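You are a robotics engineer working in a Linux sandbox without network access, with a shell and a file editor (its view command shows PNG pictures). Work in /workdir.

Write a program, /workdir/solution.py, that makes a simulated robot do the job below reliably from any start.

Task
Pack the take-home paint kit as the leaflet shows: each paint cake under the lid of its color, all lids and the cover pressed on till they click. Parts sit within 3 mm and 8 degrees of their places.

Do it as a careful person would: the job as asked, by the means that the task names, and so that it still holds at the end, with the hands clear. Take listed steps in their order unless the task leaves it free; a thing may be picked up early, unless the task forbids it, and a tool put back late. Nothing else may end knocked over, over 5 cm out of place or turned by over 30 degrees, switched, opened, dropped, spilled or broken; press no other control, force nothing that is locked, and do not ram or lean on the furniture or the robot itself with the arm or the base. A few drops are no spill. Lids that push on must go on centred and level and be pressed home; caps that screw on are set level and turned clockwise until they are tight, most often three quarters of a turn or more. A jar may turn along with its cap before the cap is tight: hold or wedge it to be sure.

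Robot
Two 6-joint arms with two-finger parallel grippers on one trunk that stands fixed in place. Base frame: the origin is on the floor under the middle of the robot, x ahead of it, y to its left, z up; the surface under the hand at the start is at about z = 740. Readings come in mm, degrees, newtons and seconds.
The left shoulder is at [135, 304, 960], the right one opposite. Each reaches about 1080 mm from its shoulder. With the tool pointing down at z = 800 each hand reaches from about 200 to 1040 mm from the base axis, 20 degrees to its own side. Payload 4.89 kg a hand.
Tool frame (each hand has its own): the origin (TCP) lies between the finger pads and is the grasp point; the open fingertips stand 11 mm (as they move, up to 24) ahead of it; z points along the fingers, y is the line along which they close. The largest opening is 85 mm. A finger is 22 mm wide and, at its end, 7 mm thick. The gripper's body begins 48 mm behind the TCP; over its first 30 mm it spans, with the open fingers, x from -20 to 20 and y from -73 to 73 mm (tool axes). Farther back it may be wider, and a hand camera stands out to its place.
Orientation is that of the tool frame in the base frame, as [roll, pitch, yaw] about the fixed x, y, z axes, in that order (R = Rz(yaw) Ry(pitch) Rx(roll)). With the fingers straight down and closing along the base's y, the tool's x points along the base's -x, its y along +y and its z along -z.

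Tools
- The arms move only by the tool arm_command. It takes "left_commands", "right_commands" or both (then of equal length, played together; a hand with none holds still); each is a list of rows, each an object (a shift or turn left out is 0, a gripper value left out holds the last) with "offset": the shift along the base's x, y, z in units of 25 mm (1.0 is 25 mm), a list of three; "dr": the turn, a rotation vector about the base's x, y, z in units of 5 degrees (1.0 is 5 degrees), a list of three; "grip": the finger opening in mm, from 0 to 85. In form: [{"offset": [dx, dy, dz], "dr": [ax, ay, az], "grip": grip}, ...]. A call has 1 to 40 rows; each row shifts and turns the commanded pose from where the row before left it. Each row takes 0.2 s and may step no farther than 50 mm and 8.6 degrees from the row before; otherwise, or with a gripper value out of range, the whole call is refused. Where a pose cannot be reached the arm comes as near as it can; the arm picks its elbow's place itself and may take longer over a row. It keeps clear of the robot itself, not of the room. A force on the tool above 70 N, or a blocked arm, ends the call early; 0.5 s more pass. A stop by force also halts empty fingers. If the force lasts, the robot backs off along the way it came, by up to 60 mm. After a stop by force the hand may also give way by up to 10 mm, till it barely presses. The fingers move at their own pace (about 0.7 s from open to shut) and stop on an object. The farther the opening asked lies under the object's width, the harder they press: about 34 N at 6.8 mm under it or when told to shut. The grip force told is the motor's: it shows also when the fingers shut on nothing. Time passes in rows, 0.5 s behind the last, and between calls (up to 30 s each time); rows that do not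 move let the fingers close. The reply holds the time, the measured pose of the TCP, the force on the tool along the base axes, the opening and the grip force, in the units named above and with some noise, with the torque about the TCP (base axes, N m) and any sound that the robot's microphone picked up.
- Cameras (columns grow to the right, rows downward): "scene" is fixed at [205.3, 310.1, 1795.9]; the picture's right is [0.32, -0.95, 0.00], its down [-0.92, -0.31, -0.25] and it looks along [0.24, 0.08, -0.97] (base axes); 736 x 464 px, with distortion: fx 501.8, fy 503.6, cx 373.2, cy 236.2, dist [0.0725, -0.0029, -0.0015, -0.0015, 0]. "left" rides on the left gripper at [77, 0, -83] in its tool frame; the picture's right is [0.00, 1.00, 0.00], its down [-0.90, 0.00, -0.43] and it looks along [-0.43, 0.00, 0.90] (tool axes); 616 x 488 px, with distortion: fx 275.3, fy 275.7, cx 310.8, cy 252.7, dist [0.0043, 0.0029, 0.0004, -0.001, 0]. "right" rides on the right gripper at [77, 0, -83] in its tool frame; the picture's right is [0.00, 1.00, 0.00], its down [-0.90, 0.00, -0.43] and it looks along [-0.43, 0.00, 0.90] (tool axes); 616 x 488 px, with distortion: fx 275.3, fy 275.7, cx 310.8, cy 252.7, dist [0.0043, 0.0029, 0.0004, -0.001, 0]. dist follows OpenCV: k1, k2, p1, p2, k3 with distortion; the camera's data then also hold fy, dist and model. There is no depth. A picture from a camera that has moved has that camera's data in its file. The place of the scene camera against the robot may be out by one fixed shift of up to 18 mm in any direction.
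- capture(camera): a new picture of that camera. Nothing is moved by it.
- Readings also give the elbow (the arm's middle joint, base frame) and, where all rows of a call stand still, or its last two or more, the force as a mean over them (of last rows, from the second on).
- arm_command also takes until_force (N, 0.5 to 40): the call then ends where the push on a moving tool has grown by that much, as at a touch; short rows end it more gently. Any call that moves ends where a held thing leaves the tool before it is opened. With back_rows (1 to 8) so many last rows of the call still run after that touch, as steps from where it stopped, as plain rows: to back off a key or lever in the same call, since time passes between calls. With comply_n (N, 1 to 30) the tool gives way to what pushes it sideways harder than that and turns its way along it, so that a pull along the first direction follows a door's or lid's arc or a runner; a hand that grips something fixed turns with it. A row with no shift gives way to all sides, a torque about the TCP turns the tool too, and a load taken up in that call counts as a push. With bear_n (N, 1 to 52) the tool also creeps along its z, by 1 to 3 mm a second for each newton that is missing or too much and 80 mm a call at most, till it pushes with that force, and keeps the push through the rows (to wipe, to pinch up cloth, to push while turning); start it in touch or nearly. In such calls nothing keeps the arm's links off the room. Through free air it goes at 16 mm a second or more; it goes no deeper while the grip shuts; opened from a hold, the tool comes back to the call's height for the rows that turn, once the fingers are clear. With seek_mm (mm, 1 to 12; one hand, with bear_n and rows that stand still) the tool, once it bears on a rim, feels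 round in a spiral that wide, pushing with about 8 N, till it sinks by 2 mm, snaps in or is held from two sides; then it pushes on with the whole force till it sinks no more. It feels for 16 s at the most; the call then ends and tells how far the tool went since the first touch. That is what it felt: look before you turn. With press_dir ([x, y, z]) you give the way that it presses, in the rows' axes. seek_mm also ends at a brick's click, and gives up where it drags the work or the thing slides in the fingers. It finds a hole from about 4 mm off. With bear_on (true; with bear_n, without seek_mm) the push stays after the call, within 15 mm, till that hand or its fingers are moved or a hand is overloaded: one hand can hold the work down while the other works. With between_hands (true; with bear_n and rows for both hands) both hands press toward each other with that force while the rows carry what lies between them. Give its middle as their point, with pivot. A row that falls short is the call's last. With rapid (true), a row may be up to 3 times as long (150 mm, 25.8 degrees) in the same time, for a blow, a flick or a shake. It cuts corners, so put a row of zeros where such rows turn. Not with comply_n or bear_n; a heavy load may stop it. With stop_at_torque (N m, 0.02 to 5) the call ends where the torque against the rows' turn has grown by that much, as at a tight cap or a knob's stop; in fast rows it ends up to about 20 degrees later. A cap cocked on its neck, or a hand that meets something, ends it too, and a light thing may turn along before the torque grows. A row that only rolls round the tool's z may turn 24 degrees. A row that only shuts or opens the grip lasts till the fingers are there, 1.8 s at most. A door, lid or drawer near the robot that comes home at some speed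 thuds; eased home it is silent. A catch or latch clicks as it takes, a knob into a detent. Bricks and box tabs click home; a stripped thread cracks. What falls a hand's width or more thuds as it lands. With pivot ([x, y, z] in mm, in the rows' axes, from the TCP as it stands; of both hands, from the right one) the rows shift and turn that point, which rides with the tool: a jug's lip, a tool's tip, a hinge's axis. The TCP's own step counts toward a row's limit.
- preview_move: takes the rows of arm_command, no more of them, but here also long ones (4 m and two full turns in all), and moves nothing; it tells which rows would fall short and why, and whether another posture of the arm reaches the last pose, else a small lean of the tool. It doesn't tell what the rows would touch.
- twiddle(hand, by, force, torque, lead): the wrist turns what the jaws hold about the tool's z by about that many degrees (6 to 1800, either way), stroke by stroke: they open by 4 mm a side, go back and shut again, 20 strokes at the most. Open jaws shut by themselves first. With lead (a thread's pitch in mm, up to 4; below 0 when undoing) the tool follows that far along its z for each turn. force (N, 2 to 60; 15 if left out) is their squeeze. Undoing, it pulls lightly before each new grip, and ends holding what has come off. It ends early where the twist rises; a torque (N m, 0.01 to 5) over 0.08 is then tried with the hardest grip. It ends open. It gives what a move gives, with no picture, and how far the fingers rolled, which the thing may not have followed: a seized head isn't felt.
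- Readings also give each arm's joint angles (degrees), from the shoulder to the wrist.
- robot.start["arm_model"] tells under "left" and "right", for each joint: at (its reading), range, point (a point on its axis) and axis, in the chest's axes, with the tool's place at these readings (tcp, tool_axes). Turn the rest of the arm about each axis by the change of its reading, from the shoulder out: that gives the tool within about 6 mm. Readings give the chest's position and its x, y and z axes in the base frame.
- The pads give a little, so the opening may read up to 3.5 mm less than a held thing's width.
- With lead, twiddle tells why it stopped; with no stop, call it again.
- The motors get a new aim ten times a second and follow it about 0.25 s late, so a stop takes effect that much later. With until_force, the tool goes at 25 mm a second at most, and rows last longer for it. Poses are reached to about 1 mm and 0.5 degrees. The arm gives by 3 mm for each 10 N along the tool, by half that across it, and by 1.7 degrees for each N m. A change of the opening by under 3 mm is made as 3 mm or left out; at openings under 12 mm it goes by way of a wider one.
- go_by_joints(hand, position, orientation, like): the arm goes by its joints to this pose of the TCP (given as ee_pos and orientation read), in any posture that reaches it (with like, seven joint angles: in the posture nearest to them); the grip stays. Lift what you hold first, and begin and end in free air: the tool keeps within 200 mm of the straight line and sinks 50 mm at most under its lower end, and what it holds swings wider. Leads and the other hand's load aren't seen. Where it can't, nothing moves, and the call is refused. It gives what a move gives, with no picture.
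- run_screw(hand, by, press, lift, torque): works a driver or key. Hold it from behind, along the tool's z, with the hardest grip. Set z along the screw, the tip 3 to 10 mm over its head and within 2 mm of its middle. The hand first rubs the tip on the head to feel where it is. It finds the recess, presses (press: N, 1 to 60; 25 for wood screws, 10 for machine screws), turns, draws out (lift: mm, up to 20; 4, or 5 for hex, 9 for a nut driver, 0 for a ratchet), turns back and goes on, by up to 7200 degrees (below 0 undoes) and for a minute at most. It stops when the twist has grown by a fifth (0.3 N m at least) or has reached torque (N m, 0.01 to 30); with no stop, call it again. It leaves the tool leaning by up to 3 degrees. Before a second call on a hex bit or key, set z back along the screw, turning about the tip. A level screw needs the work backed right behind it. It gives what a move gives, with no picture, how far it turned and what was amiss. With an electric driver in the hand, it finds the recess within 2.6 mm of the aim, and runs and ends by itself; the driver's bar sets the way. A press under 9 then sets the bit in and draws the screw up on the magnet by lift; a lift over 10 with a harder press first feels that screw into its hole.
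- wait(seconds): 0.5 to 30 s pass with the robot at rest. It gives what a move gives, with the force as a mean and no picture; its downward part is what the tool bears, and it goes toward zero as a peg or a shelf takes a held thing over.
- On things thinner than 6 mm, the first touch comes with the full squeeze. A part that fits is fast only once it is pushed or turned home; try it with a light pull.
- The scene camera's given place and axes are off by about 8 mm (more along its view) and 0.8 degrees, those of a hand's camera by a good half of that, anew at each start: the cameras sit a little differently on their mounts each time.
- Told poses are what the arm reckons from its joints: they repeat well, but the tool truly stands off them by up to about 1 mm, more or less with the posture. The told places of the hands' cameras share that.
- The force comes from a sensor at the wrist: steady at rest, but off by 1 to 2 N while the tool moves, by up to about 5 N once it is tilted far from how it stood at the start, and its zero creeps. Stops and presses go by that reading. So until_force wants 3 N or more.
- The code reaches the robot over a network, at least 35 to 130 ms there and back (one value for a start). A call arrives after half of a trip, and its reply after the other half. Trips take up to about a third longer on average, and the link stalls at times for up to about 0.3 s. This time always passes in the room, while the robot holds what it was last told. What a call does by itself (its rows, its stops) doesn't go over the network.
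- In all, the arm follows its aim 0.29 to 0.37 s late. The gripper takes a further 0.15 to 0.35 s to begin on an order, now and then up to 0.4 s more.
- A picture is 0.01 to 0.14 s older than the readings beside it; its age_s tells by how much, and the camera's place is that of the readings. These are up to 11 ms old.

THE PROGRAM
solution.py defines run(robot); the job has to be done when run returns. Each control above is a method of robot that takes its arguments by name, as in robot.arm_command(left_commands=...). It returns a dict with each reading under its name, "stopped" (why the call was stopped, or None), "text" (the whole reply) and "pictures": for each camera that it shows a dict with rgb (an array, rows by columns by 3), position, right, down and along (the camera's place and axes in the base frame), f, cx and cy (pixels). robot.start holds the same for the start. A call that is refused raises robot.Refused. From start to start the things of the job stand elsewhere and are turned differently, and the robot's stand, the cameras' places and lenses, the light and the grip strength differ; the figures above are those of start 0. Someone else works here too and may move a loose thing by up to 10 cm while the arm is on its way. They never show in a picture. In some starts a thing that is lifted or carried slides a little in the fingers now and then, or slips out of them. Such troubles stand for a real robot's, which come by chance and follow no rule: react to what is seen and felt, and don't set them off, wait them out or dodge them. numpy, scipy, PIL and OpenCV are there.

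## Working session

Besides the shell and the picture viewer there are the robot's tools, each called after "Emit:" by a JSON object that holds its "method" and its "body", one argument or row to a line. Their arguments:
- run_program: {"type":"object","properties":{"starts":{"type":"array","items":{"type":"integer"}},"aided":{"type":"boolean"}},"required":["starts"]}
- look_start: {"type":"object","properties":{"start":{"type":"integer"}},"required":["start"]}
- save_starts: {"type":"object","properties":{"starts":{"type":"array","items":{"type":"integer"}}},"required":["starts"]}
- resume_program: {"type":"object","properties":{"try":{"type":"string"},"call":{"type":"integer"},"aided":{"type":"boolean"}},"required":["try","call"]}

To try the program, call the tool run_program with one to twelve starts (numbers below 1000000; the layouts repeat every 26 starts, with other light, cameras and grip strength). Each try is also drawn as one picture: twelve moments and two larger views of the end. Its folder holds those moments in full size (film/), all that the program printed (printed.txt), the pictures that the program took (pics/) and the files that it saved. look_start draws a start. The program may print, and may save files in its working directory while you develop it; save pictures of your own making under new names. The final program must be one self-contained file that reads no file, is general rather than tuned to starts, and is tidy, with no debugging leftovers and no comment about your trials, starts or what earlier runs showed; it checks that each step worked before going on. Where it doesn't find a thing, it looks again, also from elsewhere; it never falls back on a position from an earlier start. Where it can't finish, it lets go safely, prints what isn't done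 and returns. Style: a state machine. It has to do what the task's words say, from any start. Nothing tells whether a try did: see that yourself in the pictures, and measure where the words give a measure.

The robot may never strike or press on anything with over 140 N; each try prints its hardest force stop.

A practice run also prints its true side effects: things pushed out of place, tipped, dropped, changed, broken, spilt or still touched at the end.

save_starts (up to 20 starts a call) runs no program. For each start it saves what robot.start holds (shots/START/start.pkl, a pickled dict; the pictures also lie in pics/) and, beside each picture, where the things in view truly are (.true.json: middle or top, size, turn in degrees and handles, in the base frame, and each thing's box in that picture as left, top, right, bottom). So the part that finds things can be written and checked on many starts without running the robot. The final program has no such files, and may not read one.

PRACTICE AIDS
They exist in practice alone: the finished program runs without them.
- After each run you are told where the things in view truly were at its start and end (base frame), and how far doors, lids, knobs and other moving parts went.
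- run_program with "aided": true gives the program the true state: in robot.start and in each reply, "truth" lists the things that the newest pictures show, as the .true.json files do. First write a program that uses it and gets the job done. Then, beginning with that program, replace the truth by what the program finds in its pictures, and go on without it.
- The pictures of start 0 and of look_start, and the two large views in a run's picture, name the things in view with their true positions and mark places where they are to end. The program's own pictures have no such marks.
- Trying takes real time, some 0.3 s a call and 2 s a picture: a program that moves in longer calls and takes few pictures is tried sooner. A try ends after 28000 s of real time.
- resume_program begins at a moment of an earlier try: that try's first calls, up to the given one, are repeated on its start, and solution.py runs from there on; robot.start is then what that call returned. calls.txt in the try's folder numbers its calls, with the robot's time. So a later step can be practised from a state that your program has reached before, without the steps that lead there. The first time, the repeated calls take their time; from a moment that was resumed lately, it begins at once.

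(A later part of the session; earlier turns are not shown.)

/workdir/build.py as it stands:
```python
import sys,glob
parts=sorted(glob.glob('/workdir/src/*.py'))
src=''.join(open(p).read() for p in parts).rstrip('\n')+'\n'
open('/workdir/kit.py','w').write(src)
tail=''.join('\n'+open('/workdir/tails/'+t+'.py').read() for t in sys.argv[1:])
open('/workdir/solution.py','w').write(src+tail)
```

```bash
cd /workdir && cat src/c_arm.py src/f_plan.py
```

```text
# ------------------------------------------------------------ arms and hands

PAN_AXIS = np.array([60.0, 420.0, 960.0])  # of the left arm; the right one mirrors it
UPPER_ARM, FOREARM, WRIST_SIDE, WRIST_OUT, HAND = 425.0, 392.0, 134.0, 100.0, 242.0
JOINT_LOW = np.array([-160, -85, 8, -55, 20, -168])
JOINT_HIGH = np.array([160, 105, 156, 262, 160, 168])
MIRROR = np.diag([1.0, -1, 1, 1])
DOWN = np.diag([-1.0, 1, -1, 1])
CAMERA = np.array([77.0, 0, -83])  # in the tool frame
PARK = shifted(DOWN, (370, 560, 1100))
TRUNK = box((-200, 170), (-560, 560), (0, 810))
WIDE = 85.0
SQUEEZE = 10.0  # this far under a thing's width the fingers press with their whole force


def slanted(out, tilt):
    return out * np.sin(tilt)[..., None] + Z * np.cos(tilt)[..., None]


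def forward(joints):
    """Tool poses of the left arm."""
    pan, shoulder, elbow, pitch, side, roll = np.radians(np.moveaxis(joints, -1, 0))
    out = compass(-np.degrees(pan))
    across = np.cross(Z, out)
    wrist = slanted(out, shoulder + elbow - pitch + np.pi / 2)
    z = np.cross(across, wrist) * np.sin(side)[..., None] - across * np.cos(side)[..., None]
    x = np.cross(z, wrist) * np.sin(roll)[..., None] - wrist * np.cos(roll)[..., None]
    at = (PAN_AXIS + UPPER_ARM * slanted(out, shoulder) + FOREARM * slanted(out, shoulder + elbow)
          - WRIST_SIDE * across + WRIST_OUT * wrist + HAND * z)
    return frame(x, np.cross(z, x), z, at)


def inverse(tools):
    """Joint angles of the left arm (NaN out of reach) and the axis of its first wrist joint."""
    x, z = tools[..., :3, 0], tools[..., :3, 2]
    hub = origin(tools) - HAND * z - PAN_AXIS
    with np.errstate(invalid="ignore"):
        pan = heading(hub) + np.degrees(np.arcsin(WRIST_SIDE / length(hub[..., :2])))
        out = compass(pan)
        across = np.cross(Z, out)
        lean = np.arctan2(-z[..., 2], np.sum(z * out, -1))
        wrist = slanted(out, lean)
        knuckle = hub - WRIST_OUT * wrist
        far, high = np.sum(knuckle * out, -1), knuckle[..., 2]
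        elbow = np.arccos((far**2 + high**2 - UPPER_ARM**2 - FOREARM**2) / (2 * UPPER_ARM * FOREARM))
        side = np.arccos(-np.sum(z * across, -1))
    shoulder = np.arctan2(far, high) - np.arctan2(FOREARM * np.sin(elbow), UPPER_ARM + FOREARM * np.cos(elbow))
    roll = np.arctan2(np.sum(x * np.cross(z, wrist), -1), -np.sum(x * wrist, -1))
    joints = np.stack([-np.radians(pan), shoulder, elbow, shoulder + elbow + np.pi / 2 - lean, side, roll], -1)
    ends = [PAN_AXIS + knuckle + s * across for s in (0, 0.5 * WRIST_SIDE, 1.2 * WRIST_SIDE)]
    return np.degrees(joints), np.stack(ends, -2)


def tip_depth(opening):
    """How far the fingertips stand ahead of the TCP."""
    return np.sqrt(57.15**2 - (opening / 2 - 5.4) ** 2) - 32.85


def finger_boxes(opening):
    """Extents of the pads and links in the tool frame, fingertips first."""
    tip, inner = tip_depth(opening), opening / 2
    finger = [((-11, 11), (inner, inner + 7), (tip - 7, tip)),
              ((-11, 11), (inner, inner + 12.5), (tip - 38, tip - 7)),
              ((-15, 15), (inner, inner + 22), (tip - 55, tip - 38)),
              ((-20, 20), (0, max(inner + 33, 62)), (-78, min(tip - 55, -48)))]
    return [(xs, (s * ys[0], s * ys[1]), zs) for xs, ys, zs in finger for s in (-1, 1)]


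@lru_cache(None)
def pad_points(opening):
    boxes = finger_boxes(opening)
    return np.concatenate([box(*b, 7.5) for b in boxes[:2]] + [box(*b, 16) for b in boxes[2:4]])


@lru_cache(None)
def hand_points(opening):
    pieces = finger_boxes(opening)[4:] + [((30, 100), (-19, 19), (-118, -81)), ((-59, -30), (-19, 19), (-122, -81))]
    wrist = rings(*[(42, z) for z in (-80, -110, -140)], *[(52, z) for z in (-170, -210, -250, -300)], sides=12)
    return np.concatenate([box(*b, 22) for b in pieces] + [wrist])


class Terrain:
    """Height maps of convex obstacles, for testing whether the hand stays above them."""

    CORNER, SHAPE = np.array([-100, -1000]), (2300, 1500)

    def __init__(self, pieces, level):
        self.pieces = sorted((p for p in pieces if p[:, 2].max() > level), key=lambda piece: piece[:, 2].max())
        self.level, self.maps = level, {}

    def height(self, points, margin=0):
        """The highest top within margin of each point."""
        if margin not in self.maps:
            self.maps[margin] = np.full(self.SHAPE, int(10 * self.level), np.int16)
            for piece in self.pieces:
                fill(self.maps[margin], piece[:, :2] - self.CORNER, int(10 * piece[:, 2].max()), margin)
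        last = np.array(self.SHAPE[::-1]) - 1
        cell = np.clip(np.nan_to_num(points[..., :2]) - self.CORNER + 0.5, 0, last).astype(int)
        return self.maps[margin][cell[..., 1], cell[..., 0]] / 10

    def headroom(self, points, margin):
        """The least height above the terrain in each set of points."""
        return (points[..., 2] - self.height(points, margin)).min(-1)


def line(start, end, step=40.0):
    """Poses along the straight way from start (left out) to end."""
    way = gap(start, end)
    count = max(1, int(np.ceil(max(length(way[:3]) / step, length(way[3:]) / 8))))
    return nudged(start, np.multiply.outer(np.arange(1, count + 1) / count, way))


class Arm:
    """One arm with its gripper and camera."""

    def __init__(self, robot, side, readings):
        self.robot, self.side, self.readings = robot, side, readings
        self.mirror = np.eye(4) if side == "left" else MIRROR
        self.base = place(self.mirror, PAN_AXIS[None])[0]
        self.park = self.mirrored(PARK)
        self.grip = WIDE
        self.lens = Lens()
        self.tray = None  # as this arm's camera sees it
        self.clicked = False
        self.aimed = self.park  # the tool pose at which it last meant to work
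        self.failures = []  # such poses at which something went wrong

    def mirrored(self, tools):
        return self.mirror @ tools @ self.mirror

    def read(self, name):
        return np.asarray(self.readings[f"{self.side}_{name}"], float)

    @property
    def tool(self):
        turn = Rotation.from_euler("xyz", self.read("orientation"), degrees=True)
        return pose(self.read("ee_pos"), np.degrees(turn.as_rotvec()))

    @property
    def opening(self):
        return float(self.read("opening"))

    @property
    def squeezes(self):
        """Whether something between the fingers keeps them from closing as far as told."""
        return self.opening > self.grip + 2.5

    def joints(self, tools):
        return inverse(self.mirrored(tools))[0]

    def reaches(self, tools, slack=0):
        joints = self.joints(tools)
        return ((joints > JOINT_LOW - slack) & (joints < JOINT_HIGH + slack)).all(-1)

    def clears(self, tools, terrain, opening):
        """Whether the hand behind the pads, the camera and the wrist keep off the terrain."""
        knuckle = place(self.mirror, inverse(self.mirrored(tools))[1])
        return ((terrain.headroom(place(tools, hand_points(opening)), 10) > 6)
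                & (terrain.headroom(knuckle, 50) > 65))

    def mistrust(self, tools):
        """How much speaks against tool poses for being like those at which something went wrong."""
        unlike = (tools[:, None] - np.reshape(self.failures, (-1, 4, 4))) * (1.6, 1.6, 1.6, 0.12)
        return 3 * np.exp(-np.sum(unlike**2, (2, 3))).sum(1)

    def roams(self, tools, terrain, load=None):
        """Whether the whole hand and its load are in free air."""
        openings = (self.grip, round(self.opening))
        points = np.concatenate([pad_points(opening) for opening in openings] + [load] * (load is not None))
        return self.clears(tools, terrain, max(openings)) & (terrain.headroom(place(tools, points), 10) > 5)

    def send(self, rows, **options):
        """Run one call of rows given as nudges."""
        commands = [{"offset": (row[:3] / 25).tolist(), "dr": (row[3:] / 5).tolist(), "grip": float(self.grip)}
                    for row in rows]
        reply = self.robot.arm_command(**{f"{self.side}_commands": commands}, **options)
        self.readings.update(reply)
        self.clicked |= "snap" in str(reply.get("heard"))
        return reply

    def follow(self, path, **options):
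        """Follow poses from where the tool stands; returns the last reply."""
        path = np.concatenate([[self.tool], path])
        rows = gap(path[:-1], path[1:])
        for first in range(0, len(rows), 40):
            reply = self.send(rows[first:first + 40], **options)
            if reply["stopped"]:
                break
        return reply

    def go(self, target, step=40.0, **options):
        return self.follow(line(self.tool, target, step), **options)

        self.grip = float(np.clip(round(opening, 1), 0, WIDE))
        self.send(np.zeros((1, 6)))

    def routes(self, target):
        """Paths to the target, lowest and straightest first."""
        start = self.tool
        for rise, straight in product((0, 30, 70, 130, 210), (True, False)):
            level = min(origin(start)[2], origin(target)[2]) + rise
            ends = []
            for end in (start, target):
                out = (origin(end) - self.base) * (1, 1, 0)
                up = max(0, level - origin(end)[2])
                ends.append(shifted(end, up * (Z - 0.5 * unit(out) * (length(out) > 700))))
            first, last = self.joints(np.array(ends))
            if np.isnan([first, last]).any():
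                continue
            share = np.linspace(0, 1, 400)[:, None]
            across = self.mirrored(forward(first + share * (last - first)))
            if straight:
                across[:, :3, 3] = origin(ends[0]) + share * (origin(ends[1]) - origin(ends[0]))
            steps = gap(across[:-1], across[1:])
            effort = np.cumsum(np.maximum(length(steps[:, :3]) / 42, length(steps[:, 3:]) / 7.5))
            marks = np.linspace(0, effort[-1], 2 + int(effort[-1]))[1:-1]
            path = [across[1 + np.searchsorted(effort, marks)], [ends[1]]]
            if length(gap(start, ends[0])) > 1:
                path.insert(0, np.concatenate([line(start, ends[0]), [ends[0]]]))
            if length(gap(ends[1], target)) > 1:
                path += [[ends[1]], line(ends[1], target)]
            yield np.concatenate(path)

    def free_route(self, target, terrain, load):
        """The first route, with its start, that keeps in free air once it has risen into it."""
        for path in self.routes(target):
            poses = np.concatenate([[self.tool], path])
            probes = nudged(poses[:-1, None], gap(poses[:-1], poses[1:])[:, None] * [[0.25], [0.5], [0.75], [1]])
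            probes = probes.reshape(-1, 4, 4)
            free = self.roams(probes, terrain, load)
            way = origin(probes - poses[0])
            rising = (length(way[:, :2]) < 0.55 * way[:, 2] + 1) & (np.cumsum(free) == 0)
            smooth = (abs(np.diff(self.joints(poses), axis=0)) < 30).all()
            if smooth and self.reaches(probes, 4).all() and (free | rising).all():
                return poses
        raise Setback("there is no free way for the arm")

    def travel(self, target, terrain, load=None):
        """Go to the target through free air; if it cannot be reached, come back."""
        routes = []
        for _ in range(2):
            routes.append(self.free_route(target, terrain, load))
            stopped = self.follow(routes[-1][1:])["stopped"]
            rest = gap(self.tool, target)
            if length(rest[:3]) < 4 and length(rest[3:]) < 2:
                return
            if stopped:
                raise Setback(f"the arm was stopped: {stopped}")
        back = routes[0][length(gap(routes[0], self.tool)).argmin()::-1]
        self.follow(np.concatenate([line(self.tool, back[0]), back[1:]]))
        raise Setback("the arm fell short")

    def look(self):
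        """A picture, placed by the tool's pose so that eye and hand agree."""
        picture = self.robot.capture(camera=self.side)["pictures"][self.side]
        return View(dict(picture, position=place(self.tool, CAMERA[None])[0]), self.lens, self.tool, self.opening)

    def vantage(self, point, distance, facing, terrain, slant=0):
        """A free tool pose whose camera has the point in the clear part of its picture.

        The camera faces as nearly as it can along the heading `facing`, and
        looks at the point about `slant` degrees more from the side than usual.
        """
        out = unit((point - self.base) * (1, 1, 0))
        options = np.array(list(product((0, 12, 24, 36, 48), np.arange(-180, 180, 15), (1, 0.85, 1.2))))
        tilt, swing, scale = options.T
        tools = turned(np.cross(out, Z), tilt) @ turned(Z, facing + swing) @ turned(Y, -slant) @ DOWN
        aim = CAMERA + np.outer(distance * scale, unit(Z - 0.25 * X))
        tools = shifted(tools, point) @ pose(-aim)
        free = self.reaches(tools, -6) & self.roams(shifted(tools, -15 * Z), terrain)
        cost = np.where(free, tilt + abs(swing) / 2 + 60 * abs(scale - 1), np.inf)
        return tools[cost.argmin()] if free.any() else None


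# ------------------------------------------------------------ planning a move

HOVER = 45.0  # how far from a grasp the straight approach begins
CLEARANCE = 1.2  # the least room under the fingertips
FAR = 1035.0  # beyond this distance from its base an arm cannot turn its hand freely


@dataclass
class Move:
    """How an arm takes a part from one pose to another."""
    cost: float
    arm: Arm
    part: Part
    width: float
    grasp: np.ndarray  # the tool in the part's frame
    source: np.ndarray
    opening: float
    target: np.ndarray
    release: float
    final: bool = False  # whether the target is the part's place in the tray


@lru_cache(None)
def grasps(part, hold):
    """Tool poses, in the part's frame, that hold it well, and how much speaks against each."""
    face = np.unique(box(hold.xs, (0, 0), hold.zs, 1.0), axis=0)
    hand = np.concatenate([pad_points(hold.width + 3), pad_points(hold.width + 18), hand_points(hold.width)])
    asides = (0, -4, 4, -8, 8) + (-15, 15, -24, 24) * int(part.long)
    aside, depth = np.array(list(product(asides, (3, 4, 5, 6, 7, 8, 9, 10.5, 12, 14, 16, 19, 22, 26)))).T
    found, costs = [], []
    for lean in turned(Y, np.arange(-180, 180, 7.5)) @ DOWN:
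        x, _, z = (face @ lean[:3, :3]).T
        tips = np.outer(x.mean() + aside, X) + np.outer(z.min() + depth, Z)
        inside = np.minimum(11 - abs(x - tips[:, :1]), tips[:, 2:] - z)
        share = (inside > 1.2) / (inside > 1.2).sum(1, keepdims=True).clip(1)
        middle = share @ face
        extent = np.sqrt(12 * abs(share @ (face**2).sum(1) - (middle**2).sum(1)))
        tools = turned(Z, hold.spin) @ lean @ pose(tips - tip_depth(hold.width) * Z)
        good = (extent > 3.5) & (inside.max(1) > 2.9)
        points = place(tools, hand)
        for piece in part.pieces:
            beyond = np.maximum(piece.points.min(0) - points, points - piece.points.max(0))
            good &= beyond.max(-1).min(-1) > CLEARANCE
        found.append(tools[good])
        costs.append(12 / extent[good] + 5 / inside.max(1)[good] + 0.04 * length(middle[good]))
    return np.concatenate(found), np.concatenate(costs)


def proper_grips(part, firm=False):
    return [(hold.width, *grasps(part, hold)) for hold in part.holds if hold.firm or not firm]


def rough_grips(part):
    """Grips from straight above on whatever stands out of a wedged part."""
    if part.long:
        return []
    points, found = place(part.at, part.skin), {}
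    top = np.append(origin(part.at)[:2], points[:, 2].max())
    for yaw, aside, depth in product(range(0, 360, 15), range(-16, 17, 4), (4.5, 7, 9.5, 12, 14.5, 17, 20, 24)):
        tips = pose(top - depth * Z, yaw * Z) @ DOWN @ pose(aside * X)
        local = place(np.linalg.inv(tips), points)
        inside = np.minimum(11 - abs(local[:, 0]), -local[:, 2])
        pinched, core = local[inside > 0], local[inside > 3, 1]
        if len(core) > 40:
            low, high = pinched[:, 1].min(), pinched[:, 1].max()
            taper = max(core.min() - low, high - core.max())
            skew = angle(pinched[pinched[:, 1] > high - 1].mean(0) - pinched[pinched[:, 1] < low + 1].mean(0), Y)
            if taper < 2.5 and skew < 30:
                width = 2 * round((high - low) / 2)
                tool = np.linalg.inv(part.at) @ tips @ pose((low + high) / 2 * Y - tip_depth(width) * Z)
                found.setdefault(width, []).append((tool, 2 * taper + skew / 5))
    return [(width, *map(np.array, zip(*options))) for width, options in found.items()]


def withdrawn(tools, distance):
    """Tool poses moved as nearly upward as they can be while the pads stay in their planes."""
    closing = tools[..., :3, 1]
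    return shifted(tools, distance * unit(Z - closing * closing[..., 2:]))


def stations(arm, tools, width, gaps, terrain):
    """How much speaks against each tool pose (inf if unusable), and how wide the fingers open there."""
    shape, tools = tools.shape[:-2], tools.reshape(-1, 4, 4)
    tilt, incline = angle(tools[:, :3, 2], -Z), abs(angle(tools[:, :3, 1], Z) - 90)
    tips = box((-11, 11), (-width / 2 - 7, width / 2 + 7), (tip_depth(width),) * 2)[::2]
    live = np.flatnonzero((tilt < 68) & (incline < 55))
    live = live[terrain.headroom(place(tools[live], tips), 1) > CLEARANCE]
    costs, openings = np.full(len(tools), np.inf), np.zeros(len(tools))
    for some in np.array_split(live, 1 + len(live) // 3000) if len(live) else ():
        some = some[arm.reaches(tools[some]) & arm.reaches(withdrawn(tools[some], HOVER + 15))]
        some = some[arm.clears(tools[some], terrain, width + gaps[0])]
        _, _, elbow, _, side, roll = arm.joints(tools[some]).T
        posture = ((tilt[some] / 35) ** 2 + (incline[some] / 14) ** 2 + arm.mistrust(tools[some])
                   + (40 - elbow).clip(0) / 12 + (20 - elbow).clip(0) / 4
                   + (abs(side - 90) / 60) ** 2 + (roll / 170) ** 2 + (abs(roll) - 150).clip(0) / 8)
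        for spare in gaps:
            opening = min(width + spare, WIDE)
            pads = np.concatenate([pad_points(width), pad_points(opening)])
            points = place(tools[some], pads)
            tight, fair, roomy = (terrain.headroom(points, margin) for margin in (1, 3, 6))
            free = (tight > CLEARANCE) & (terrain.headroom(place(withdrawn(tools[some], 20), pads), 2) > CLEARANCE)
            cost = posture + 2 * (fair < CLEARANCE) + 0.7 * (roomy < CLEARANCE) + 0.6 * (tight < 2.4) + gaps[0] / spare
            better = free & (cost < costs[some])
            costs[some[better]], openings[some[better]] = cost[better], opening
    return costs.reshape(shape), openings.reshape(shape)


def best_move(arm, part, grips, targets, terrain):
    """The cheapest way for an arm to take a part to one of the targets, or None.

    Each of the grips is (width, tool poses in the part's frame, what speaks against each).
    """
    at = part.at
    if not part.fold and abs(at[2, 2]) < 0.999:
        at = at @ turned(Z, heading(at[2, :3]))  # so that its y lies level
    sources, moves = at @ part.spins(), []
    for width, tools, costs in grips if len(targets) else ():
        picks, openings = stations(arm, sources[:, None] @ tools, width, (17, 9), terrain)
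        good = np.flatnonzero(np.isfinite(picks.min(0)))
        puts, releases = stations(arm, targets[:, None] @ tools[good], width, (9, 4), terrain)
        total = costs[good] + picks.min(0)[good] + puts.min(0)
        if np.isfinite(total).any():
            k = total.argmin()
            i, j = picks[:, good[k]].argmin(), puts[:, k].argmin()
            moves.append(Move(total[k], arm, part, width, tools[good[k]], sources[i], openings[i, good[k]],
                              targets[j], releases[j, k]))
    return cheapest(moves)


def fingertips_on(arm, point, terrain):
    """The best tool pose that puts the shut fingertips on a point."""
    leans = np.arange(-52.5, 53, 7.5)
    tips = turned(Y, leans) @ DOWN @ pose(np.outer(np.sign(leans), 11 * X) - tip_depth(0) * Z)
    tools = (pose(point, np.outer(np.arange(0, 360, 15), Z))[:, None] @ tips).reshape(-1, 4, 4)
    costs = stations(arm, tools, 0, (2,), terrain)[0] + length(gap(arm.tool, tools)[:, 3:]) / 60
    if np.isinf(costs).all():
        raise Setback("the fingers cannot get at it")
    return tools[costs.argmin()]


def best_drag(arm, part, terrain):
    """How to pinch a far part's handle and draw it nearer: (tool pose, where the part goes), or None.

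    The fingers may come down askew to the handle; they turn it as they close.
    """
    out = (origin(part.at) - arm.base) * (1, 1, 0)
    pulls = np.concatenate([far * compass(heading(-out) + np.arange(-60, 61, 15)) for far in (25, 45, 65)])
    hold, shares, drags = part.holds[0], np.linspace(0, 1, 4), []
    pinches, demerits = grasps(part, hold)
    off_middle = abs(origin(pinches @ pose((tip_depth(hold.width) - 5) * Z))[:, 0])
    for twist in range(-60, 61, 10) if length(out) > FAR else ():
        turns = part.at @ turned(Z, shares * twist)
        ways = shifted(turns[:, None, None], np.multiply.outer(shares, pulls))
        free = terrain.headroom(place(ways, part.shell), 6).min((0, 1)) > -3
        gains = free * (length(out) - length(out + pulls))
        tools = (turns[-1] @ part.spins())[:, None] @ pinches
        costs = demerits + off_middle * abs(twist) / 120 + stations(arm, tools, hold.width, (WIDE,), terrain)[0]
        if gains.max() > 10 and np.isfinite(costs).any():
            drags.append((costs.min() + abs(twist) / 10 - gains.max() / 10,
                          tools.reshape(-1, 4, 4)[costs.argmin()], shifted(turns[-1], pulls[gains.argmax()])))
    return min(drags, key=lambda drag: drag[0])[1:] if drags else None


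def ways_out(arm, part, terrain):
    """Level directions for nudging a part, best first: toward room, up what it leans on, across a rolling axis."""
    rolls = not part.fold and abs(part.at[2, 2]) < 0.5
    ways = compass(heading(part.at[:3, 2]) + np.arange(90, 450, 180 if rolls else 45))
    moved = shifted(part.at, 20 * ways)
    crowding = terrain.height(place(moved, part.shell), 8).mean(1)
    return ways[np.argsort(crowding - ways @ part.peak() + length(origin(moved) - arm.base) / 40)]


def cheapest(moves):
    return min(filter(None, moves), key=lambda move: move.cost, default=None)


def resting_places(part, up, tray, terrain, arms):
    """Poses of a part on the roomiest free spots of the board that all these arms reach."""
    cells = np.array(list(product(np.arange(*BOARD_X, 22), np.arange(*BOARD_Y, 22), [BOARD])))
    turns = (turned(Z, np.arange(0, 360, 15))[:, None] @ swung(up, Z) @ turned(Z, [0, 180])).reshape(-1, 4, 4)
    spots = place(tray, cells)
    room = sum(terrain.height(spots, margin) < spots[:, 2] + 1 for margin in (30, 45, 60, 80, 105))
    far = np.max([length((spots - arm.base)[:, :2]) for arm in arms], 0)
    merit = room - abs(far - 680) / 150 - (far - 880).clip(0) / 15
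    found = []
    while len(found) < 3 and merit.max() > -12:
        best = merit.argmax()
        poses = shifted(turns, cells[best] + part.depth(turns[0]) * Z)
        feet = np.maximum(place(poses, part.shell), (-np.inf, -np.inf, BOARD))
        on_board = ((feet[..., :2] > (BOARD_X[0] + 6, BOARD_Y[0] + 6))
                    & (feet[..., :2] < (BOARD_X[1] - 6, BOARD_Y[1] - 6))).all((1, 2))
        good = on_board & (terrain.headroom(place(tray, feet), 15) > -1)
        if good.any():
            found.append(tray @ poses[good])
        merit[length(cells - cells[best]) < (70 if good.any() else 1)] = -np.inf
    return np.concatenate(found + [np.zeros((0, 4, 4))])
```

```bash
cd /workdir && cat tails/log.py && cat lg.sh && python build.py log
```

```text
import pickle,time,os,traceback
np.set_printoptions(suppress=True,linewidth=200,precision=1)
LOG=open('log.txt','w',buffering=1); REC=[]; N=[0]; G={}
def log(*a): print('%4d %5.0f'%(N[0],G['job'].arm.readings['t']),*a,file=LOG)
def _truth(part):
    T=G.get('truth') or []; T=T['things'] if isinstance(T,dict) else T
    T=[t for t in T if part.name.split()[-1] in t['name']]
    if not T or part.at is None: return ''
    t=min(T,key=lambda t:length(origin(part.at)-t['centre']))
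    return 'TRUE d=%s tilt %d'%(origin(part.at)-t['centre'],t['tilt'])
_fe=fit_expected
def fit_expected(part,sights,start,doubts,tray=None):
    G['fits']=[]; r=_fe(part,sights,start,doubts,tray); F=G.pop('fits')
    R=np.kron(np.eye(2),sights[0][0].tool[:3,:3].T) if np.ndim(doubts[0])==2 else np.eye(6)
    log('     fit',part.name,' '.join('%.2f%s'%(f[1],'*'*(f is r)) for f in F),R@gap(start,r[0]))
    return r
_hv=hollow_vote
def hollow_vote(*a):
    r=_hv(*a)
    if r: G.setdefault('votes',[]).append(round(float(r),1))
    return r
_rw=right_way_round
def right_way_round(part,sights,at):
    G['votes']=[]; r=_rw(part,sights,at)
    if part.hollow and (r is not at or at[2,2]<.7 or min(map(abs,G['votes']+[1]))<.4): log('     ends',part.name,G['votes'],'FLIP'*(r is not at))
    return r
_ft=fit_tray
def fit_tray(view,tray,doubt,reaches,cover=()):
    r=_ft(view,tray,doubt,reaches,cover)
    if G['state'] in('align','track'): log('     tray',len(r[1][0]),gap(tray,r[0]))
    return r
_fp=fit_part
def fit_part(part,sights,start,doubt,reaches,tray=None):
    r=_fp(part,sights,start,doubt,reaches,tray)
    if 'fits' in G: G['fits'].append(r)
    if G['state']=='aim': log('     aim %.2f'%r[1],gap(start,r[0]))
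    return r
_loc=Survey.locate
def _locate(s,parts,others):
    R=_loc(s,parts,others)
    for part,r in zip(parts,R): log('     locate',part.name,'%.2f'%r[1],*(() if r[0] is None else (origin(r[0]),'tilt %d'%angle(r[0][:3,2],Z))))
    return R
Survey.locate=_locate
_look=Arm.look
def look(arm):
    v=_look(arm); j=G['job']
    REC.append(dict(n=N[0],side=arm.side,tool=v.tool,opening=v.opening,state=G['state'],part=j.part.name,at={p.name:p.at for p in j.parts},done=[p.name for p in j.parts if p.done],tray=j.tray,held=j.held,truth=G.get('truth'),lens=(arm.lens.mount,arm.lens.gain),leaflet=j.leaflet[0] if j.leaflet else None))
    return v
Arm.look=look
def _wrap(name):
    f=getattr(Job,name)
    def g(j):
        G['state']=name; t=time.time()
        try: r=f(j)
        except Exception as e:
            log('!!',name,j.part.name,repr(e)[:200]); G['notes'].append('%d %s %s: %s'%(N[0],name,j.part.name,'DROP' if 'DROP' in str(e) else 'SLIP' if 'held thing' in str(e) else str(e)[:40])); raise
        m=j.move; x=''
        if name=='plan' and r is State.AIM:
            a,b=m.source@m.grasp,m.target@m.grasp
            x='%s%s %.1f w%d tilt %d/%d inc %d open %d/%d el %d/%d'%(m.arm.side[0],'' if m.final else ' SIDE'+' ROUGH'*(m.width not in [h.width for h in j.part.holds])+' up %s'%m.target[2,:3],m.cost,m.width,angle(a[:3,2],-Z),angle(b[:3,2],-Z),abs(angle(a[:3,1],Z)-90),m.opening-m.width,m.release-m.width,m.arm.joints(a)[2],m.arm.joints(b)[2])
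            if not m.final: G['notes'].append('%d side %s'%(N[0],j.part.name))
        if name=='grasp': x='opening %.1f'%j.arm.opening
        if name=='insert':
            x='rest %s'%gap(m.target@np.linalg.inv(j.held),j.arm.tool)
            if r is State.CARRY: G['notes'].append('%d stuck %s'%(N[0],j.part.name))
        if name in('aim','verify') or (name=='find' and time.time()-t>1): x='at %s tilt %d '%(origin(j.part.at),angle(j.part.at[:3,2],Z))+_truth(j.part) if j.part.at is not None else ''
        if name=='track': x='%s %.1f'%(origin(j.tray),heading(j.tray[:3,0]))
        if name=='calibrate': x='%s %s %.1f %s'%(j.arm.side,origin(j.tray),heading(j.tray[:3,0]),j.arm.lens.mount)
        if x or name in('drag','nudge','recover','survey','inspect','put_back','press'): log(name,j.part.name,'->',r.name,x)
        return r
    setattr(Job,name,g)
for _s in State:
    if _s is not State.DONE: _wrap(_s.name.lower())
def run(robot):
    t0=time.time(); G['notes']=[]
    class R:
        def __getattr__(s,k):
            f=getattr(robot,k)
            if k in('start','Refused'): return f
            def g(**kw):
                r=f(**kw); N[0]+=1
                if 'seek_mm' in kw: G['notes'].append('seek '+G['job'].part.name); open('seek.txt','a').write('%d %s\n'%(N[0],r['text']))
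                if r.get('truth'): G['truth']=r['truth']
                side=G['job'].arm.side
                if k=='arm_command' and (r['stopped'] or r.get('heard') or 'bear_n' in kw):
                    log('       ',{a:b for a,b in kw.items() if 'commands' not in a and a!='press_dir'},str(r['stopped'])[:130],r.get('heard',''),'z',r[side+'_ee_pos'][2],'F',r[side+'_wrist_force'],r['text'][:0])
                return r
            return g
    job=G['job']=Job(R())
    try: job.run()
    except Exception: traceback.print_exc(file=LOG); raise
    finally:
        pickle.dump(REC,open('views.pkl','wb'))
        print('t',round(job.arm.readings['t']),'real',round(time.time()-t0),'; '.join(G['notes'])[:900])
#!/bin/bash
# lg.sh run from to
grep -E "^ *[0-9]+ +[0-9]+ " runs/$1/log.txt | awk -v a=$2 -v b=$3 '$1>=a && $1<=b' | sed -E "s/stopped in row [0-9]+ \((left|right) hand\): //; s/the force on the tool changed by as much as was asked[^z]* z /touch z /; s/; the commanded pose[^z]* z / z /; s/'until_force'/uf/; s/ +/ /g; s/\[ /[/g; s/ \]/]/g; s/ t: .*//" | cut -c1-170
```

Emit:
{"method": "run_program", "body": {
  "starts": [260011,78009],
  "aided": true
}}

```text
start 260011: the program ran to its end; ended at 708 s after 419 calls; force stops 0; side effects: none; picture: runs/032_start260011/film.png
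truly, at the start (base frame, mm): paint cake middle [607.0, 197.0, 756.0], turned -133.0 degrees; paint cake middle [416.0, -124.0, 766.0], turned 113.0 degrees; paint cake middle [668.0, -233.0, 766.0], turned 70.0 degrees; paint cake middle [473.0, -248.0, 759.0], turned -124.0 degrees; paint cake middle [668.0, -73.0, 766.0], turned -135.0 degrees; paint cake middle [613.0, -5.0, 766.0], turned 42.0 degrees; paint dauber middle [597.0, -110.0, 771.0], turned -107.0 degrees; flower stamp middle [822.0, -49.0, 768.0], turned 19.0 degrees; wooden house middle [810.0, 287.0, 772.0], turned -135.0 degrees; kit brush middle [689.0, 152.0, 765.0], turned -135.0 degrees; paste stick middle [943.0, 422.0, 762.0], turned -150.0 degrees; paint lid middle [576.0, 97.0, 757.0], turned 88.0 degrees; paint lid middle [584.0, -250.0, 757.0], turned 107.0 degrees; paint lid middle [458.0, -177.0, 757.0], turned -27.0 degrees; paint lid middle [408.0, -51.0, 754.0], turned -58.0 degrees; paint lid middle [499.0, -134.0, 757.0], turned -63.0 degrees
truly, at the end (base frame, mm): paint cake middle [872.0, 90.0, 771.0], turned 56.0 degrees; paint cake middle [838.0, 56.0, 771.0], turned 149.0 degrees; paint cake middle [803.0, 21.0, 771.0], turned 90.0 degrees; paint cake middle [837.0, 126.0, 771.0], turned 10.0 degrees; paint cake middle [803.0, 92.0, 771.0], turned -131.0 degrees; paint cake middle [768.0, 57.0, 771.0], turned 50.0 degrees; paint dauber middle [768.0, -13.0, 776.0], turned -77.0 degrees; flower stamp middle [733.0, 23.0, 773.0], turned 135.0 degrees; wooden house middle [724.0, -20.0, 777.0], turned 135.0 degrees; kit brush middle [773.0, 129.0, 764.0], turned -135.0 degrees; paste stick middle [694.0, 51.0, 767.0], turned -136.0 degrees; paint lid middle [872.0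, 90.0, 784.0], turned 112.0 degrees; paint lid middle [838.0, 56.0, 783.0], turned 154.0 degrees; paint lid middle [803.0, 21.0, 783.0], turned -66.0 degrees; paint lid middle [837.0, 126.0, 783.0], turned -10.0 degrees; paint lid middle [803.0, 92.0, 783.0], turned -8.0 degrees
The paint kit is packed.
t 708 real 1535 115 grasp blue cake: the fingers did not close on it; seek red lid; seek house; 325 verify dauber: it does not sit right; seek cover

start 78009: the program ran to its end; ended at 784 s after 436 calls; force stops 0; side effects: none; picture: runs/032_start78009/film.png
truly, at the start (base frame, mm): paint cake middle [687.0, 172.0, 759.0], turned -82.0 degrees; paint cake middle [449.0, -43.0, 756.0], turned 39.0 degrees; paint cake middle [542.0, -144.0, 766.0], turned 121.0 degrees; paint cake middle [549.0, 56.0, 756.0], turned 49.0 degrees; paint cake middle [726.0, -29.0, 766.0], turned 129.0 degrees; paint cake middle [592.0, -193.0, 766.0], turned -158.0 degrees; paint dauber middle [772.0, -160.0, 771.0], turned -17.0 degrees; flower stamp middle [806.0, -100.0, 768.0], turned -127.0 degrees; wooden house middle [880.0, 286.0, 772.0], turned -135.0 degrees; kit brush middle [760.0, 152.0, 765.0], turned -135.0 degrees; paste stick middle [916.0, 377.0, 762.0], turned 64.0 degrees; paint lid middle [694.0, -209.0, 757.0], turned 154.0 degrees; paint lid middle [614.0, -41.0, 757.0], turned 133.0 degrees; paint lid middle [848.0, 221.0, 757.0], turned -136.0 degrees; paint lid middle [747.0, 216.0, 755.0], turned 6.0 degrees; paint lid middle [678.0, -142.0, 757.0], turned -122.0 degrees
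truly, at the end (base frame, mm): paint cake middle [943.0, 92.0, 771.0], turned 148.0 degrees; paint cake middle [908.0, 57.0, 771.0], turned 124.0 degrees; paint cake middle [874.0, 22.0, 771.0], turned 150.0 degrees; paint cake middle [907.0, 127.0, 771.0], turned -102.0 degrees; paint cake middle [873.0, 92.0, 771.0], turned 148.0 degrees; paint cake middle [839.0, 58.0, 771.0], turned -135.0 degrees; paint dauber middle [839.0, -12.0, 776.0], turned -1.0 degrees; flower stamp middle [803.0, 24.0, 773.0], turned -45.0 degrees; wooden house middle [796.0, -21.0, 777.0], turned 135.0 degrees; kit brush middle [844.0, 130.0, 764.0], turned -135.0 degrees; paste stick middle [765.0, 52.0, 768.0], turned -135.0 degrees; paint lid middle [943.0, 92.0, 783.0], turned -175.0 degrees; paint lid middle [908.0, 57.0, 783.0], turned 163.0 degrees; paint lid middle [874.0, 22.0, 783.0], turned -80.0 degrees; paint lid middle [907.0, 127.0, 783.0], turned -121.0 degrees; paint lid middle [873.0, 92.0, 783.0], turned -18.0 degrees
The paint kit is packed.
t 784 real 1615 seek house; seek cover
```

```bash
cd /workdir && python build.py && md5sum solution.py && ./lg.sh 032_start260011 370 430; cat runs/032_start260011/seek.txt | cut -c1-400; echo; ./lg.sh 032_start78009 375 440; cat runs/032_start78009/seek.txt | cut -c1-400
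```

```text
e3c57accb7c3c5012c1e1af1c4368887  solution.py
 371 625 grasp brush -> CARRY opening 14.8
 373 626 fit brush 0.71* 0.73 0.73 [-0.4 0.2 -0.3 -0. 0.1 0.3]
 373 626 tray 43 [0.3 0.5 0. 0. -0. -0.2]
 376 631 insert brush -> RELEASE rest [0.1 0.4 -0.3 0.2 -0.1 0.3]
 379 634 fit brush 0.58* 0.62 0.63 [-0.2 0.1 0.1 0.2 -0.1 0.4]
 379 634 verify brush -> CHOOSE at [773.7 129.9 765.1] tilt 90 TRUE d=[0.7 -0.1 1.1] tilt 0
 381 637 tray 119 [0.3 0.1 0. 0. 0. -0.2]
 381 637 tray 119 [0.3 0.1 0. 0. 0. -0.2]
 381 637 track cover -> FIND [778.1 63.9 770.6] -45.0
 387 645 fit purple lid 0.86* 0.88 0.88 [0.4 -0.1 -0.5 -0.1 0. 0.1]
 387 645 fit blue lid 0.87* 0.88 0.87 [0.7 -0.4 -0.5 -0.3 0.5 -0.1]
 387 645 fit green lid 0.83* 0.85 0.86 [0.2 -0.6 -0.6 0.1 0.8 -0.2]
 387 645 fit yellow lid 0.85* 0.85 0.86 [-0.1 0. -0.3 -0.2 -0.2 -0.1]
 387 645 fit orange lid 0.84* 0.84 0.85 [0.5 -0.2 -0.2 -0.4 0.3 -0.1]
 387 645 fit red lid 0.77* 0.78 0.78 [-0.5 -1.2 0.3 -0.1 -0.3 0.]
 387 645 fit house 0.79* 0.81 0.81 [-0.6 1.8 -0.3 -0.4 0.2 0.4]
 387 645 fit stamp 0.85* 0.85 0.86 [0.7 0.4 0. 0.1 0.6 0.1]
 387 645 fit dauber 0.61* 0.61 0.71 [0.1 0.8 -0. -1.1 -1.1 -0.3]
 387 645 fit stick 0.54* 0.58 0.56 [0.4 0.2 0.4 1.1 -1.5 -0.7]
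 387 645 fit brush 0.61* 0.63 0.64 [-0.5 -0.7 0.9 0. 0.2 0.5]
 387 645 inspect cover -> CHOOSE 
 393 661 drag cover -> CHOOSE 
 399 671 locate cover 0.84 [1032.2 256.1 809.5] tilt 0
 399 671 find cover -> PLAN at [1032.2 256.1 809.5] tilt 0 
 399 671 plan cover -> AIM l 5.2 w14 tilt 30/29 inc 0 open 17/9 el 40/71
 401 675 aim 0.82 [-0.1 -0. 0. -0. -0. 0.1]
 401 675 aim cover -> GRASP at [1032.1 256. 809.5] tilt 0 
 404 680 grasp cover -> CARRY opening 14.0
 406 684 fit cover 0.71* 0.72 0.71 [0.2 0.3 0.1 0.1 -0.4 -0.1]
 406 684 tray 68 [0.6 0.2 0. 0. -0. -0.3]
 409 686 {uf: 5} touch z 846.2 F [-1.6, 1.7, 1.6] 
 410 688 {'bear_n': 10, 'seek_mm': 3} it sank and bears again, or is held from two sides z 835.2 F [-1.2, 1.8, 1.9] 
 410 694 insert cover -> RELEASE rest [-1. -1.2 0.8 -0.2 0.2 0.4]
 413 697 fit cover 0.85* 0.84 0.85 [-0.1 -0.1 0.1 0.7 -1.1 -0.1]
 413 697 verify cover -> PRESS at [778.6 64.1 815.6] tilt 0 
 416 699 {uf: 4} touch z 850.8 F [-1.0, 0.7, 1.6] 
 417 701 {'bear_n': 35} None snap z 849.4 F [-8.6, 5.2, 29.4] 
 418 703 press cover -> CHOOSE 
271 t: 456.4
left_ee_pos: [876.6, 90.2, 805.4]
left_orientation: [179.9, -0.3, -179.9]
left_wrist_force: [-0.9, 0.2, 2.6]
left_mean force: [-1.5, 0.7, 7.63]
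left_ft_torque: [0.0, -0.06, 0.04]
left_opening: 36.8
left_gripper_force: 26.0
left_joint angles: [13.3, 66.2, 0.0, 36.0, 101.9, 90.1, 13.4]
left_elbow: [437.1, 323.8, 1130.9]
right_ee_pos: [369.7, -560.1, 1100.9]
right_orientation: [179.7, -0.4, -179.8]
right_wrist_force: [-0.2, -0.5, -0.9]
right_mean force: [-0.43, -0.58, -0.89]
right_ft_torque: [0.08, -0.05, -0.01]
right_opening: 85.2
right_gripper_force: 0.0
right_joint angles: [-47.5, -24.7, 0.0, 115.0, 89.9, 90.1, -47.7]
right_elbow: [-54.9, -284.0, 1346.0]
left joints allow a turn about the tool's z of: [180.0, -160.0]
the left tool went since the first touch: [-1.1, -0.6, -5.6]
chest position: [-0.0, 0.1, 959.9]
chest axes: [[1.0, 0.0, 0.0], [0.0, 1.0, 0.0], [0.0, 0.0, 1.0]]
stopped in row 3 (left hand): it sank and bears again, or is held from two sides; the commanded pose is now the measured one
290 t: 488.5
left_ee_pos: [724.2, -19.9, 800.5]
left_orientation: [-179.8, -0.7, 135.2]
left_wrist_force: [-1.6, -0.1, 2.4]
left_mean force: [-1.65, -0.03, 5.85]
left_ft_torque: [0.08, -0.22, 0.02]
left_opening: 6.0
left_gripper_force: 29.3
left_joint angles: [23.9, 52.6, 0.0, 63.9, 115.7, 90.1, -21.0]
left_elbow: [365.9, 277.1, 1217.9]
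right_ee_pos: [369.9, -560.1, 1100.8]
right_orientation: [179.7, -0.3, -179.8]
right_wrist_force: [-0.5, -0.9, -0.3]
right_mean force: [-0.58, -0.92, -0.25]
right_ft_torque: [0.13, -0.08, 0.0]
right_opening: 85.2
right_gripper_force: 0.0
right_joint angles: [-47.5, -24.7, 0.0, 115.0, 89.9, 90.1, -47.7]
right_elbow: [-55.0, -285.1, 1346.1]
left joints allow a turn about the tool's z of: [150.0, -190.0]
the left tool went since the first touch: [-0.3, 0.3, -11.9]
chest position: [-0.0, 0.1, 959.9]
chest axes: [[1.0, 0.0, 0.0], [0.0, 1.0, 0.0], [0.0, 0.0, 1.0]]
stopped in row 3 (left hand): it sank and bears again, or is held from two sides; the commanded pose is now the measured one
410 t: 694.1
left_ee_pos: [769.5, 54.6, 835.2]
left_orientation: [-179.9, 29.3, -135.2]
left_wrist_force: [-1.2, 1.8, 1.9]
left_mean force: [-1.71, 2.45, 6.3]
left_ft_torque: [-0.21, -0.19, -0.09]
left_opening: 14.0
left_gripper_force: 27.6
left_joint angles: [25.6, 50.0, 0.0, 71.6, 132.4, 117.4, 67.7]
left_elbow: [351.1, 272.9, 1233.1]
right_ee_pos: [369.8, -560.3, 1101.1]
right_orientation: [179.7, -0.4, -179.8]
right_wrist_force: [-0.4, -1.6, -0.4]
right_mean force: [-0.5, -1.76, -0.39]
right_ft_torque: [0.22, -0.06, 0.0]
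right_opening: 85.2
right_gripper_force: 0.0
right_joint angles: [-47.5, -24.7, 0.0, 115.0, 89.9, 90.1, -47.7]
right_elbow: [-55.0, -284.0, 1346.0]
left joints allow a turn about the tool's z of: [240.0, -100.0]
the left tool went since the first touch: [-1.1, -1.0, -10.9]
chest position: [-0.0, 0.1, 959.9]
chest axes: [[1.0, 0.0, 0.0], [0.0, 1.0, 0.0], [0.0, 0.0, 1.0]]
stopped in row 3 (left hand): it sank and bears again, or is held from two sides; the commanded pose is now the measured one

 379 672 fit purple lid 0.84* 0.84 0.84 [0.5 0.2 -0.2 -0. 0.1 0.]
 379 672 fit blue lid 0.85* 0.85 0.85 [0.3 -0.4 -0.3 -0.2 0.2 0.]
 379 672 fit green lid 0.80* 0.80 0.82 [-0.4 -0.1 -0.1 0.9 0.1 -0.2]
 379 672 fit yellow lid 0.78* 0.79 0.80 [-0.1 0.6 0.1 -0.3 -0.4 0.]
 379 672 fit orange lid 0.80* 0.79 0.81 [-0.4 -0.1 -0.1 -0.2 0.1 0.]
 379 672 fit red lid 0.75* 0.75 0.76 [0.1 -0.1 0.2 0.2 -0.5 -0.1]
 379 672 fit house 0.72* 0.74 0.74 [0.4 1.4 -0. -0.5 0.6 -0.4]
 379 672 fit stamp 0.82* 0.82 0.83 [0.5 0.5 0.4 -0. -0.5 0.4]
 379 672 fit dauber 0.67* 0.67 0.71 [-0.1 1.5 0. -0.7 -0.4 0.]
 379 672 fit stick 0.60* 0.59 0.63 [0.4 1.5 0.9 1.6 -1.3 -0.7]
 379 672 fit brush 0.57 0.65* 0.64 [0.1 -0.8 4.4 0.4 -0.1 0.1]
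 379 672 inspect cover -> CHOOSE 
 385 685 locate brush 0.52 [842.7 129.6 765.1] tilt 93
 385 685 find brush -> PLAN at [844.5 131.7 765.9] tilt 91 TRUE d=[0.5 1.7 1.9] tilt 0
 386 685 fit brush 0.58* 0.55 0.56 [0.3 0.3 0.3 -0.2 0.2 0.2]
 386 685 verify brush -> CHOOSE at [844.5 131.7 765.9] tilt 91 TRUE d=[0.5 1.7 1.9] tilt 0
 392 702 drag cover -> CHOOSE 
 398 712 locate cover 0.91 [1092. 235.7 809.6] tilt 0
 404 724 locate cover 0.88 [1092.2 235.8 809.6] tilt 0
 404 724 find cover -> PLAN at [1092.2 235.8 809.6] tilt 0 
 410 739 drag cover -> CHOOSE 
 416 749 locate cover 0.90 [1047.3 231.9 809.6] tilt 0
 416 749 find cover -> PLAN at [1047.3 231.9 809.6] tilt 0 
 416 749 plan cover -> AIM l 5.5 w14 tilt 30/29 inc 0 open 17/9 el 35/55
 418 752 aim 0.82 [-0.7 0. -0. -0. -0. -0.]
 418 752 aim cover -> GRASP at [1046.6 231.9 809.6] tilt 0 
 421 758 grasp cover -> CARRY opening 14.0
 423 762 fit cover 0.68* 0.70 0.73 [-0.6 0.1 -0.2 0.1 -0.4 0.2]
 423 762 tray 71 [0.3 1.2 -0.4 0. -0. -0.]
 426 765 {uf: 5} touch z 845.1 F [-0.1, -1.4, -0.3] 
 427 767 {'bear_n': 10, 'seek_mm': 3} it sank and bears again, or is held from two sides z 834.5 F [-0.6, -0.9, -0.3] 
 427 770 insert cover -> RELEASE rest [-0.5 -0.8 1.4 0.3 0.1 0.1]
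 430 773 fit cover 0.82* 0.84 0.84 [0.7 0.5 0.8 0.4 -1. 0.2]
 430 773 verify cover -> PRESS at [849.5 66.1 815.3] tilt 0 
 433 775 {uf: 4} touch z 851.0 F [1.0, -1.6, 0.9] 
 434 777 {'bear_n': 35} None snap z 849.7 F [-6.6, 2.3, 28.0] 
 435 780 press cover -> CHOOSE 
292 t: 525.2
left_ee_pos: [797.5, -19.7, 798.0]
left_orientation: [-178.9, -0.3, 134.7]
left_wrist_force: [0.1, -2.0, 0.8]
left_mean force: [0.65, -1.78, 7.28]
left_ft_torque: [0.07, 0.1, 0.04]
left_opening: 5.9
left_gripper_force: 37.0
left_joint angles: [21.6, 62.3, 0.0, 45.0, 106.6, 89.1, -23.8]
left_elbow: [407.0, 274.9, 1158.0]
right_ee_pos: [369.5, -559.5, 1099.6]
right_orientation: [179.9, 0.0, -179.8]
right_wrist_force: [-0.5, -0.9, 0.5]
right_mean force: [-0.25, -0.85, 0.6]
right_ft_torque: [0.13, -0.1, -0.01]
right_opening: 85.1
right_gripper_force: 0.0
right_joint angles: [-47.6, -25.1, 0.0, 115.5, 90.4, 89.9, -47.8]
right_elbow: [-56.0, -282.0, 1345.1]
left joints allow a turn about the tool's z of: [150.0, -190.0]
the left tool went since the first touch: [1.9, 0.5, 0.1]
chest position: [0.2, -0.1, 960.0]
chest axes: [[1.0, 0.0, 0.0001], [0.0, 1.0, 0.0], [-0.0001, 0.0, 1.0]]
stopped in row 3 (left hand): it sank and bears again, or is held from two sides; the commanded pose is now the measured one
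427 t: 770.0
left_ee_pos: [840.7, 56.8, 834.5]
left_orientation: [179.5, 29.9, -135.0]
left_wrist_force: [-0.6, -0.9, -0.3]
left_mean force: [-1.76, -1.06, 3.28]
left_ft_torque: [0.25, -0.12, 0.09]
left_opening: 14.0
left_gripper_force: 33.4
left_joint angles: [23.5, 58.4, 0.0, 55.4, 125.1, 117.8, 65.9]
left_elbow: [389.2, 269.0, 1183.0]
right_ee_pos: [369.7, -559.6, 1099.6]
right_orientation: [179.9, 0.0, -179.8]
right_wrist_force: [0.4, -1.4, 0.2]
right_mean force: [0.37, -1.24, 0.29]
right_ft_torque: [0.19, 0.01, 0.02]
right_opening: 85.1
right_gripper_force: 0.0
right_joint angles: [-47.6, -25.0, 0.0, 115.5, 90.4, 89.9, -47.8]
right_elbow: [-56.2, -283.1, 1344.8]
left joints allow a turn about the tool's z of: [240.0, -110.0]
the left tool went since the first touch: [-0.8, -1.1, -10.7]
chest position: [0.1, -0.1, 960.0]
chest axes: [[1.0, 0.0, 0.0001], [0.0, 1.0, 0.0], [-0.0001, 0.0, 1.0]]
stopped in row 3 (left hand): it sank and bears again, or is held from two sides; the commanded pose is now the measured one
```

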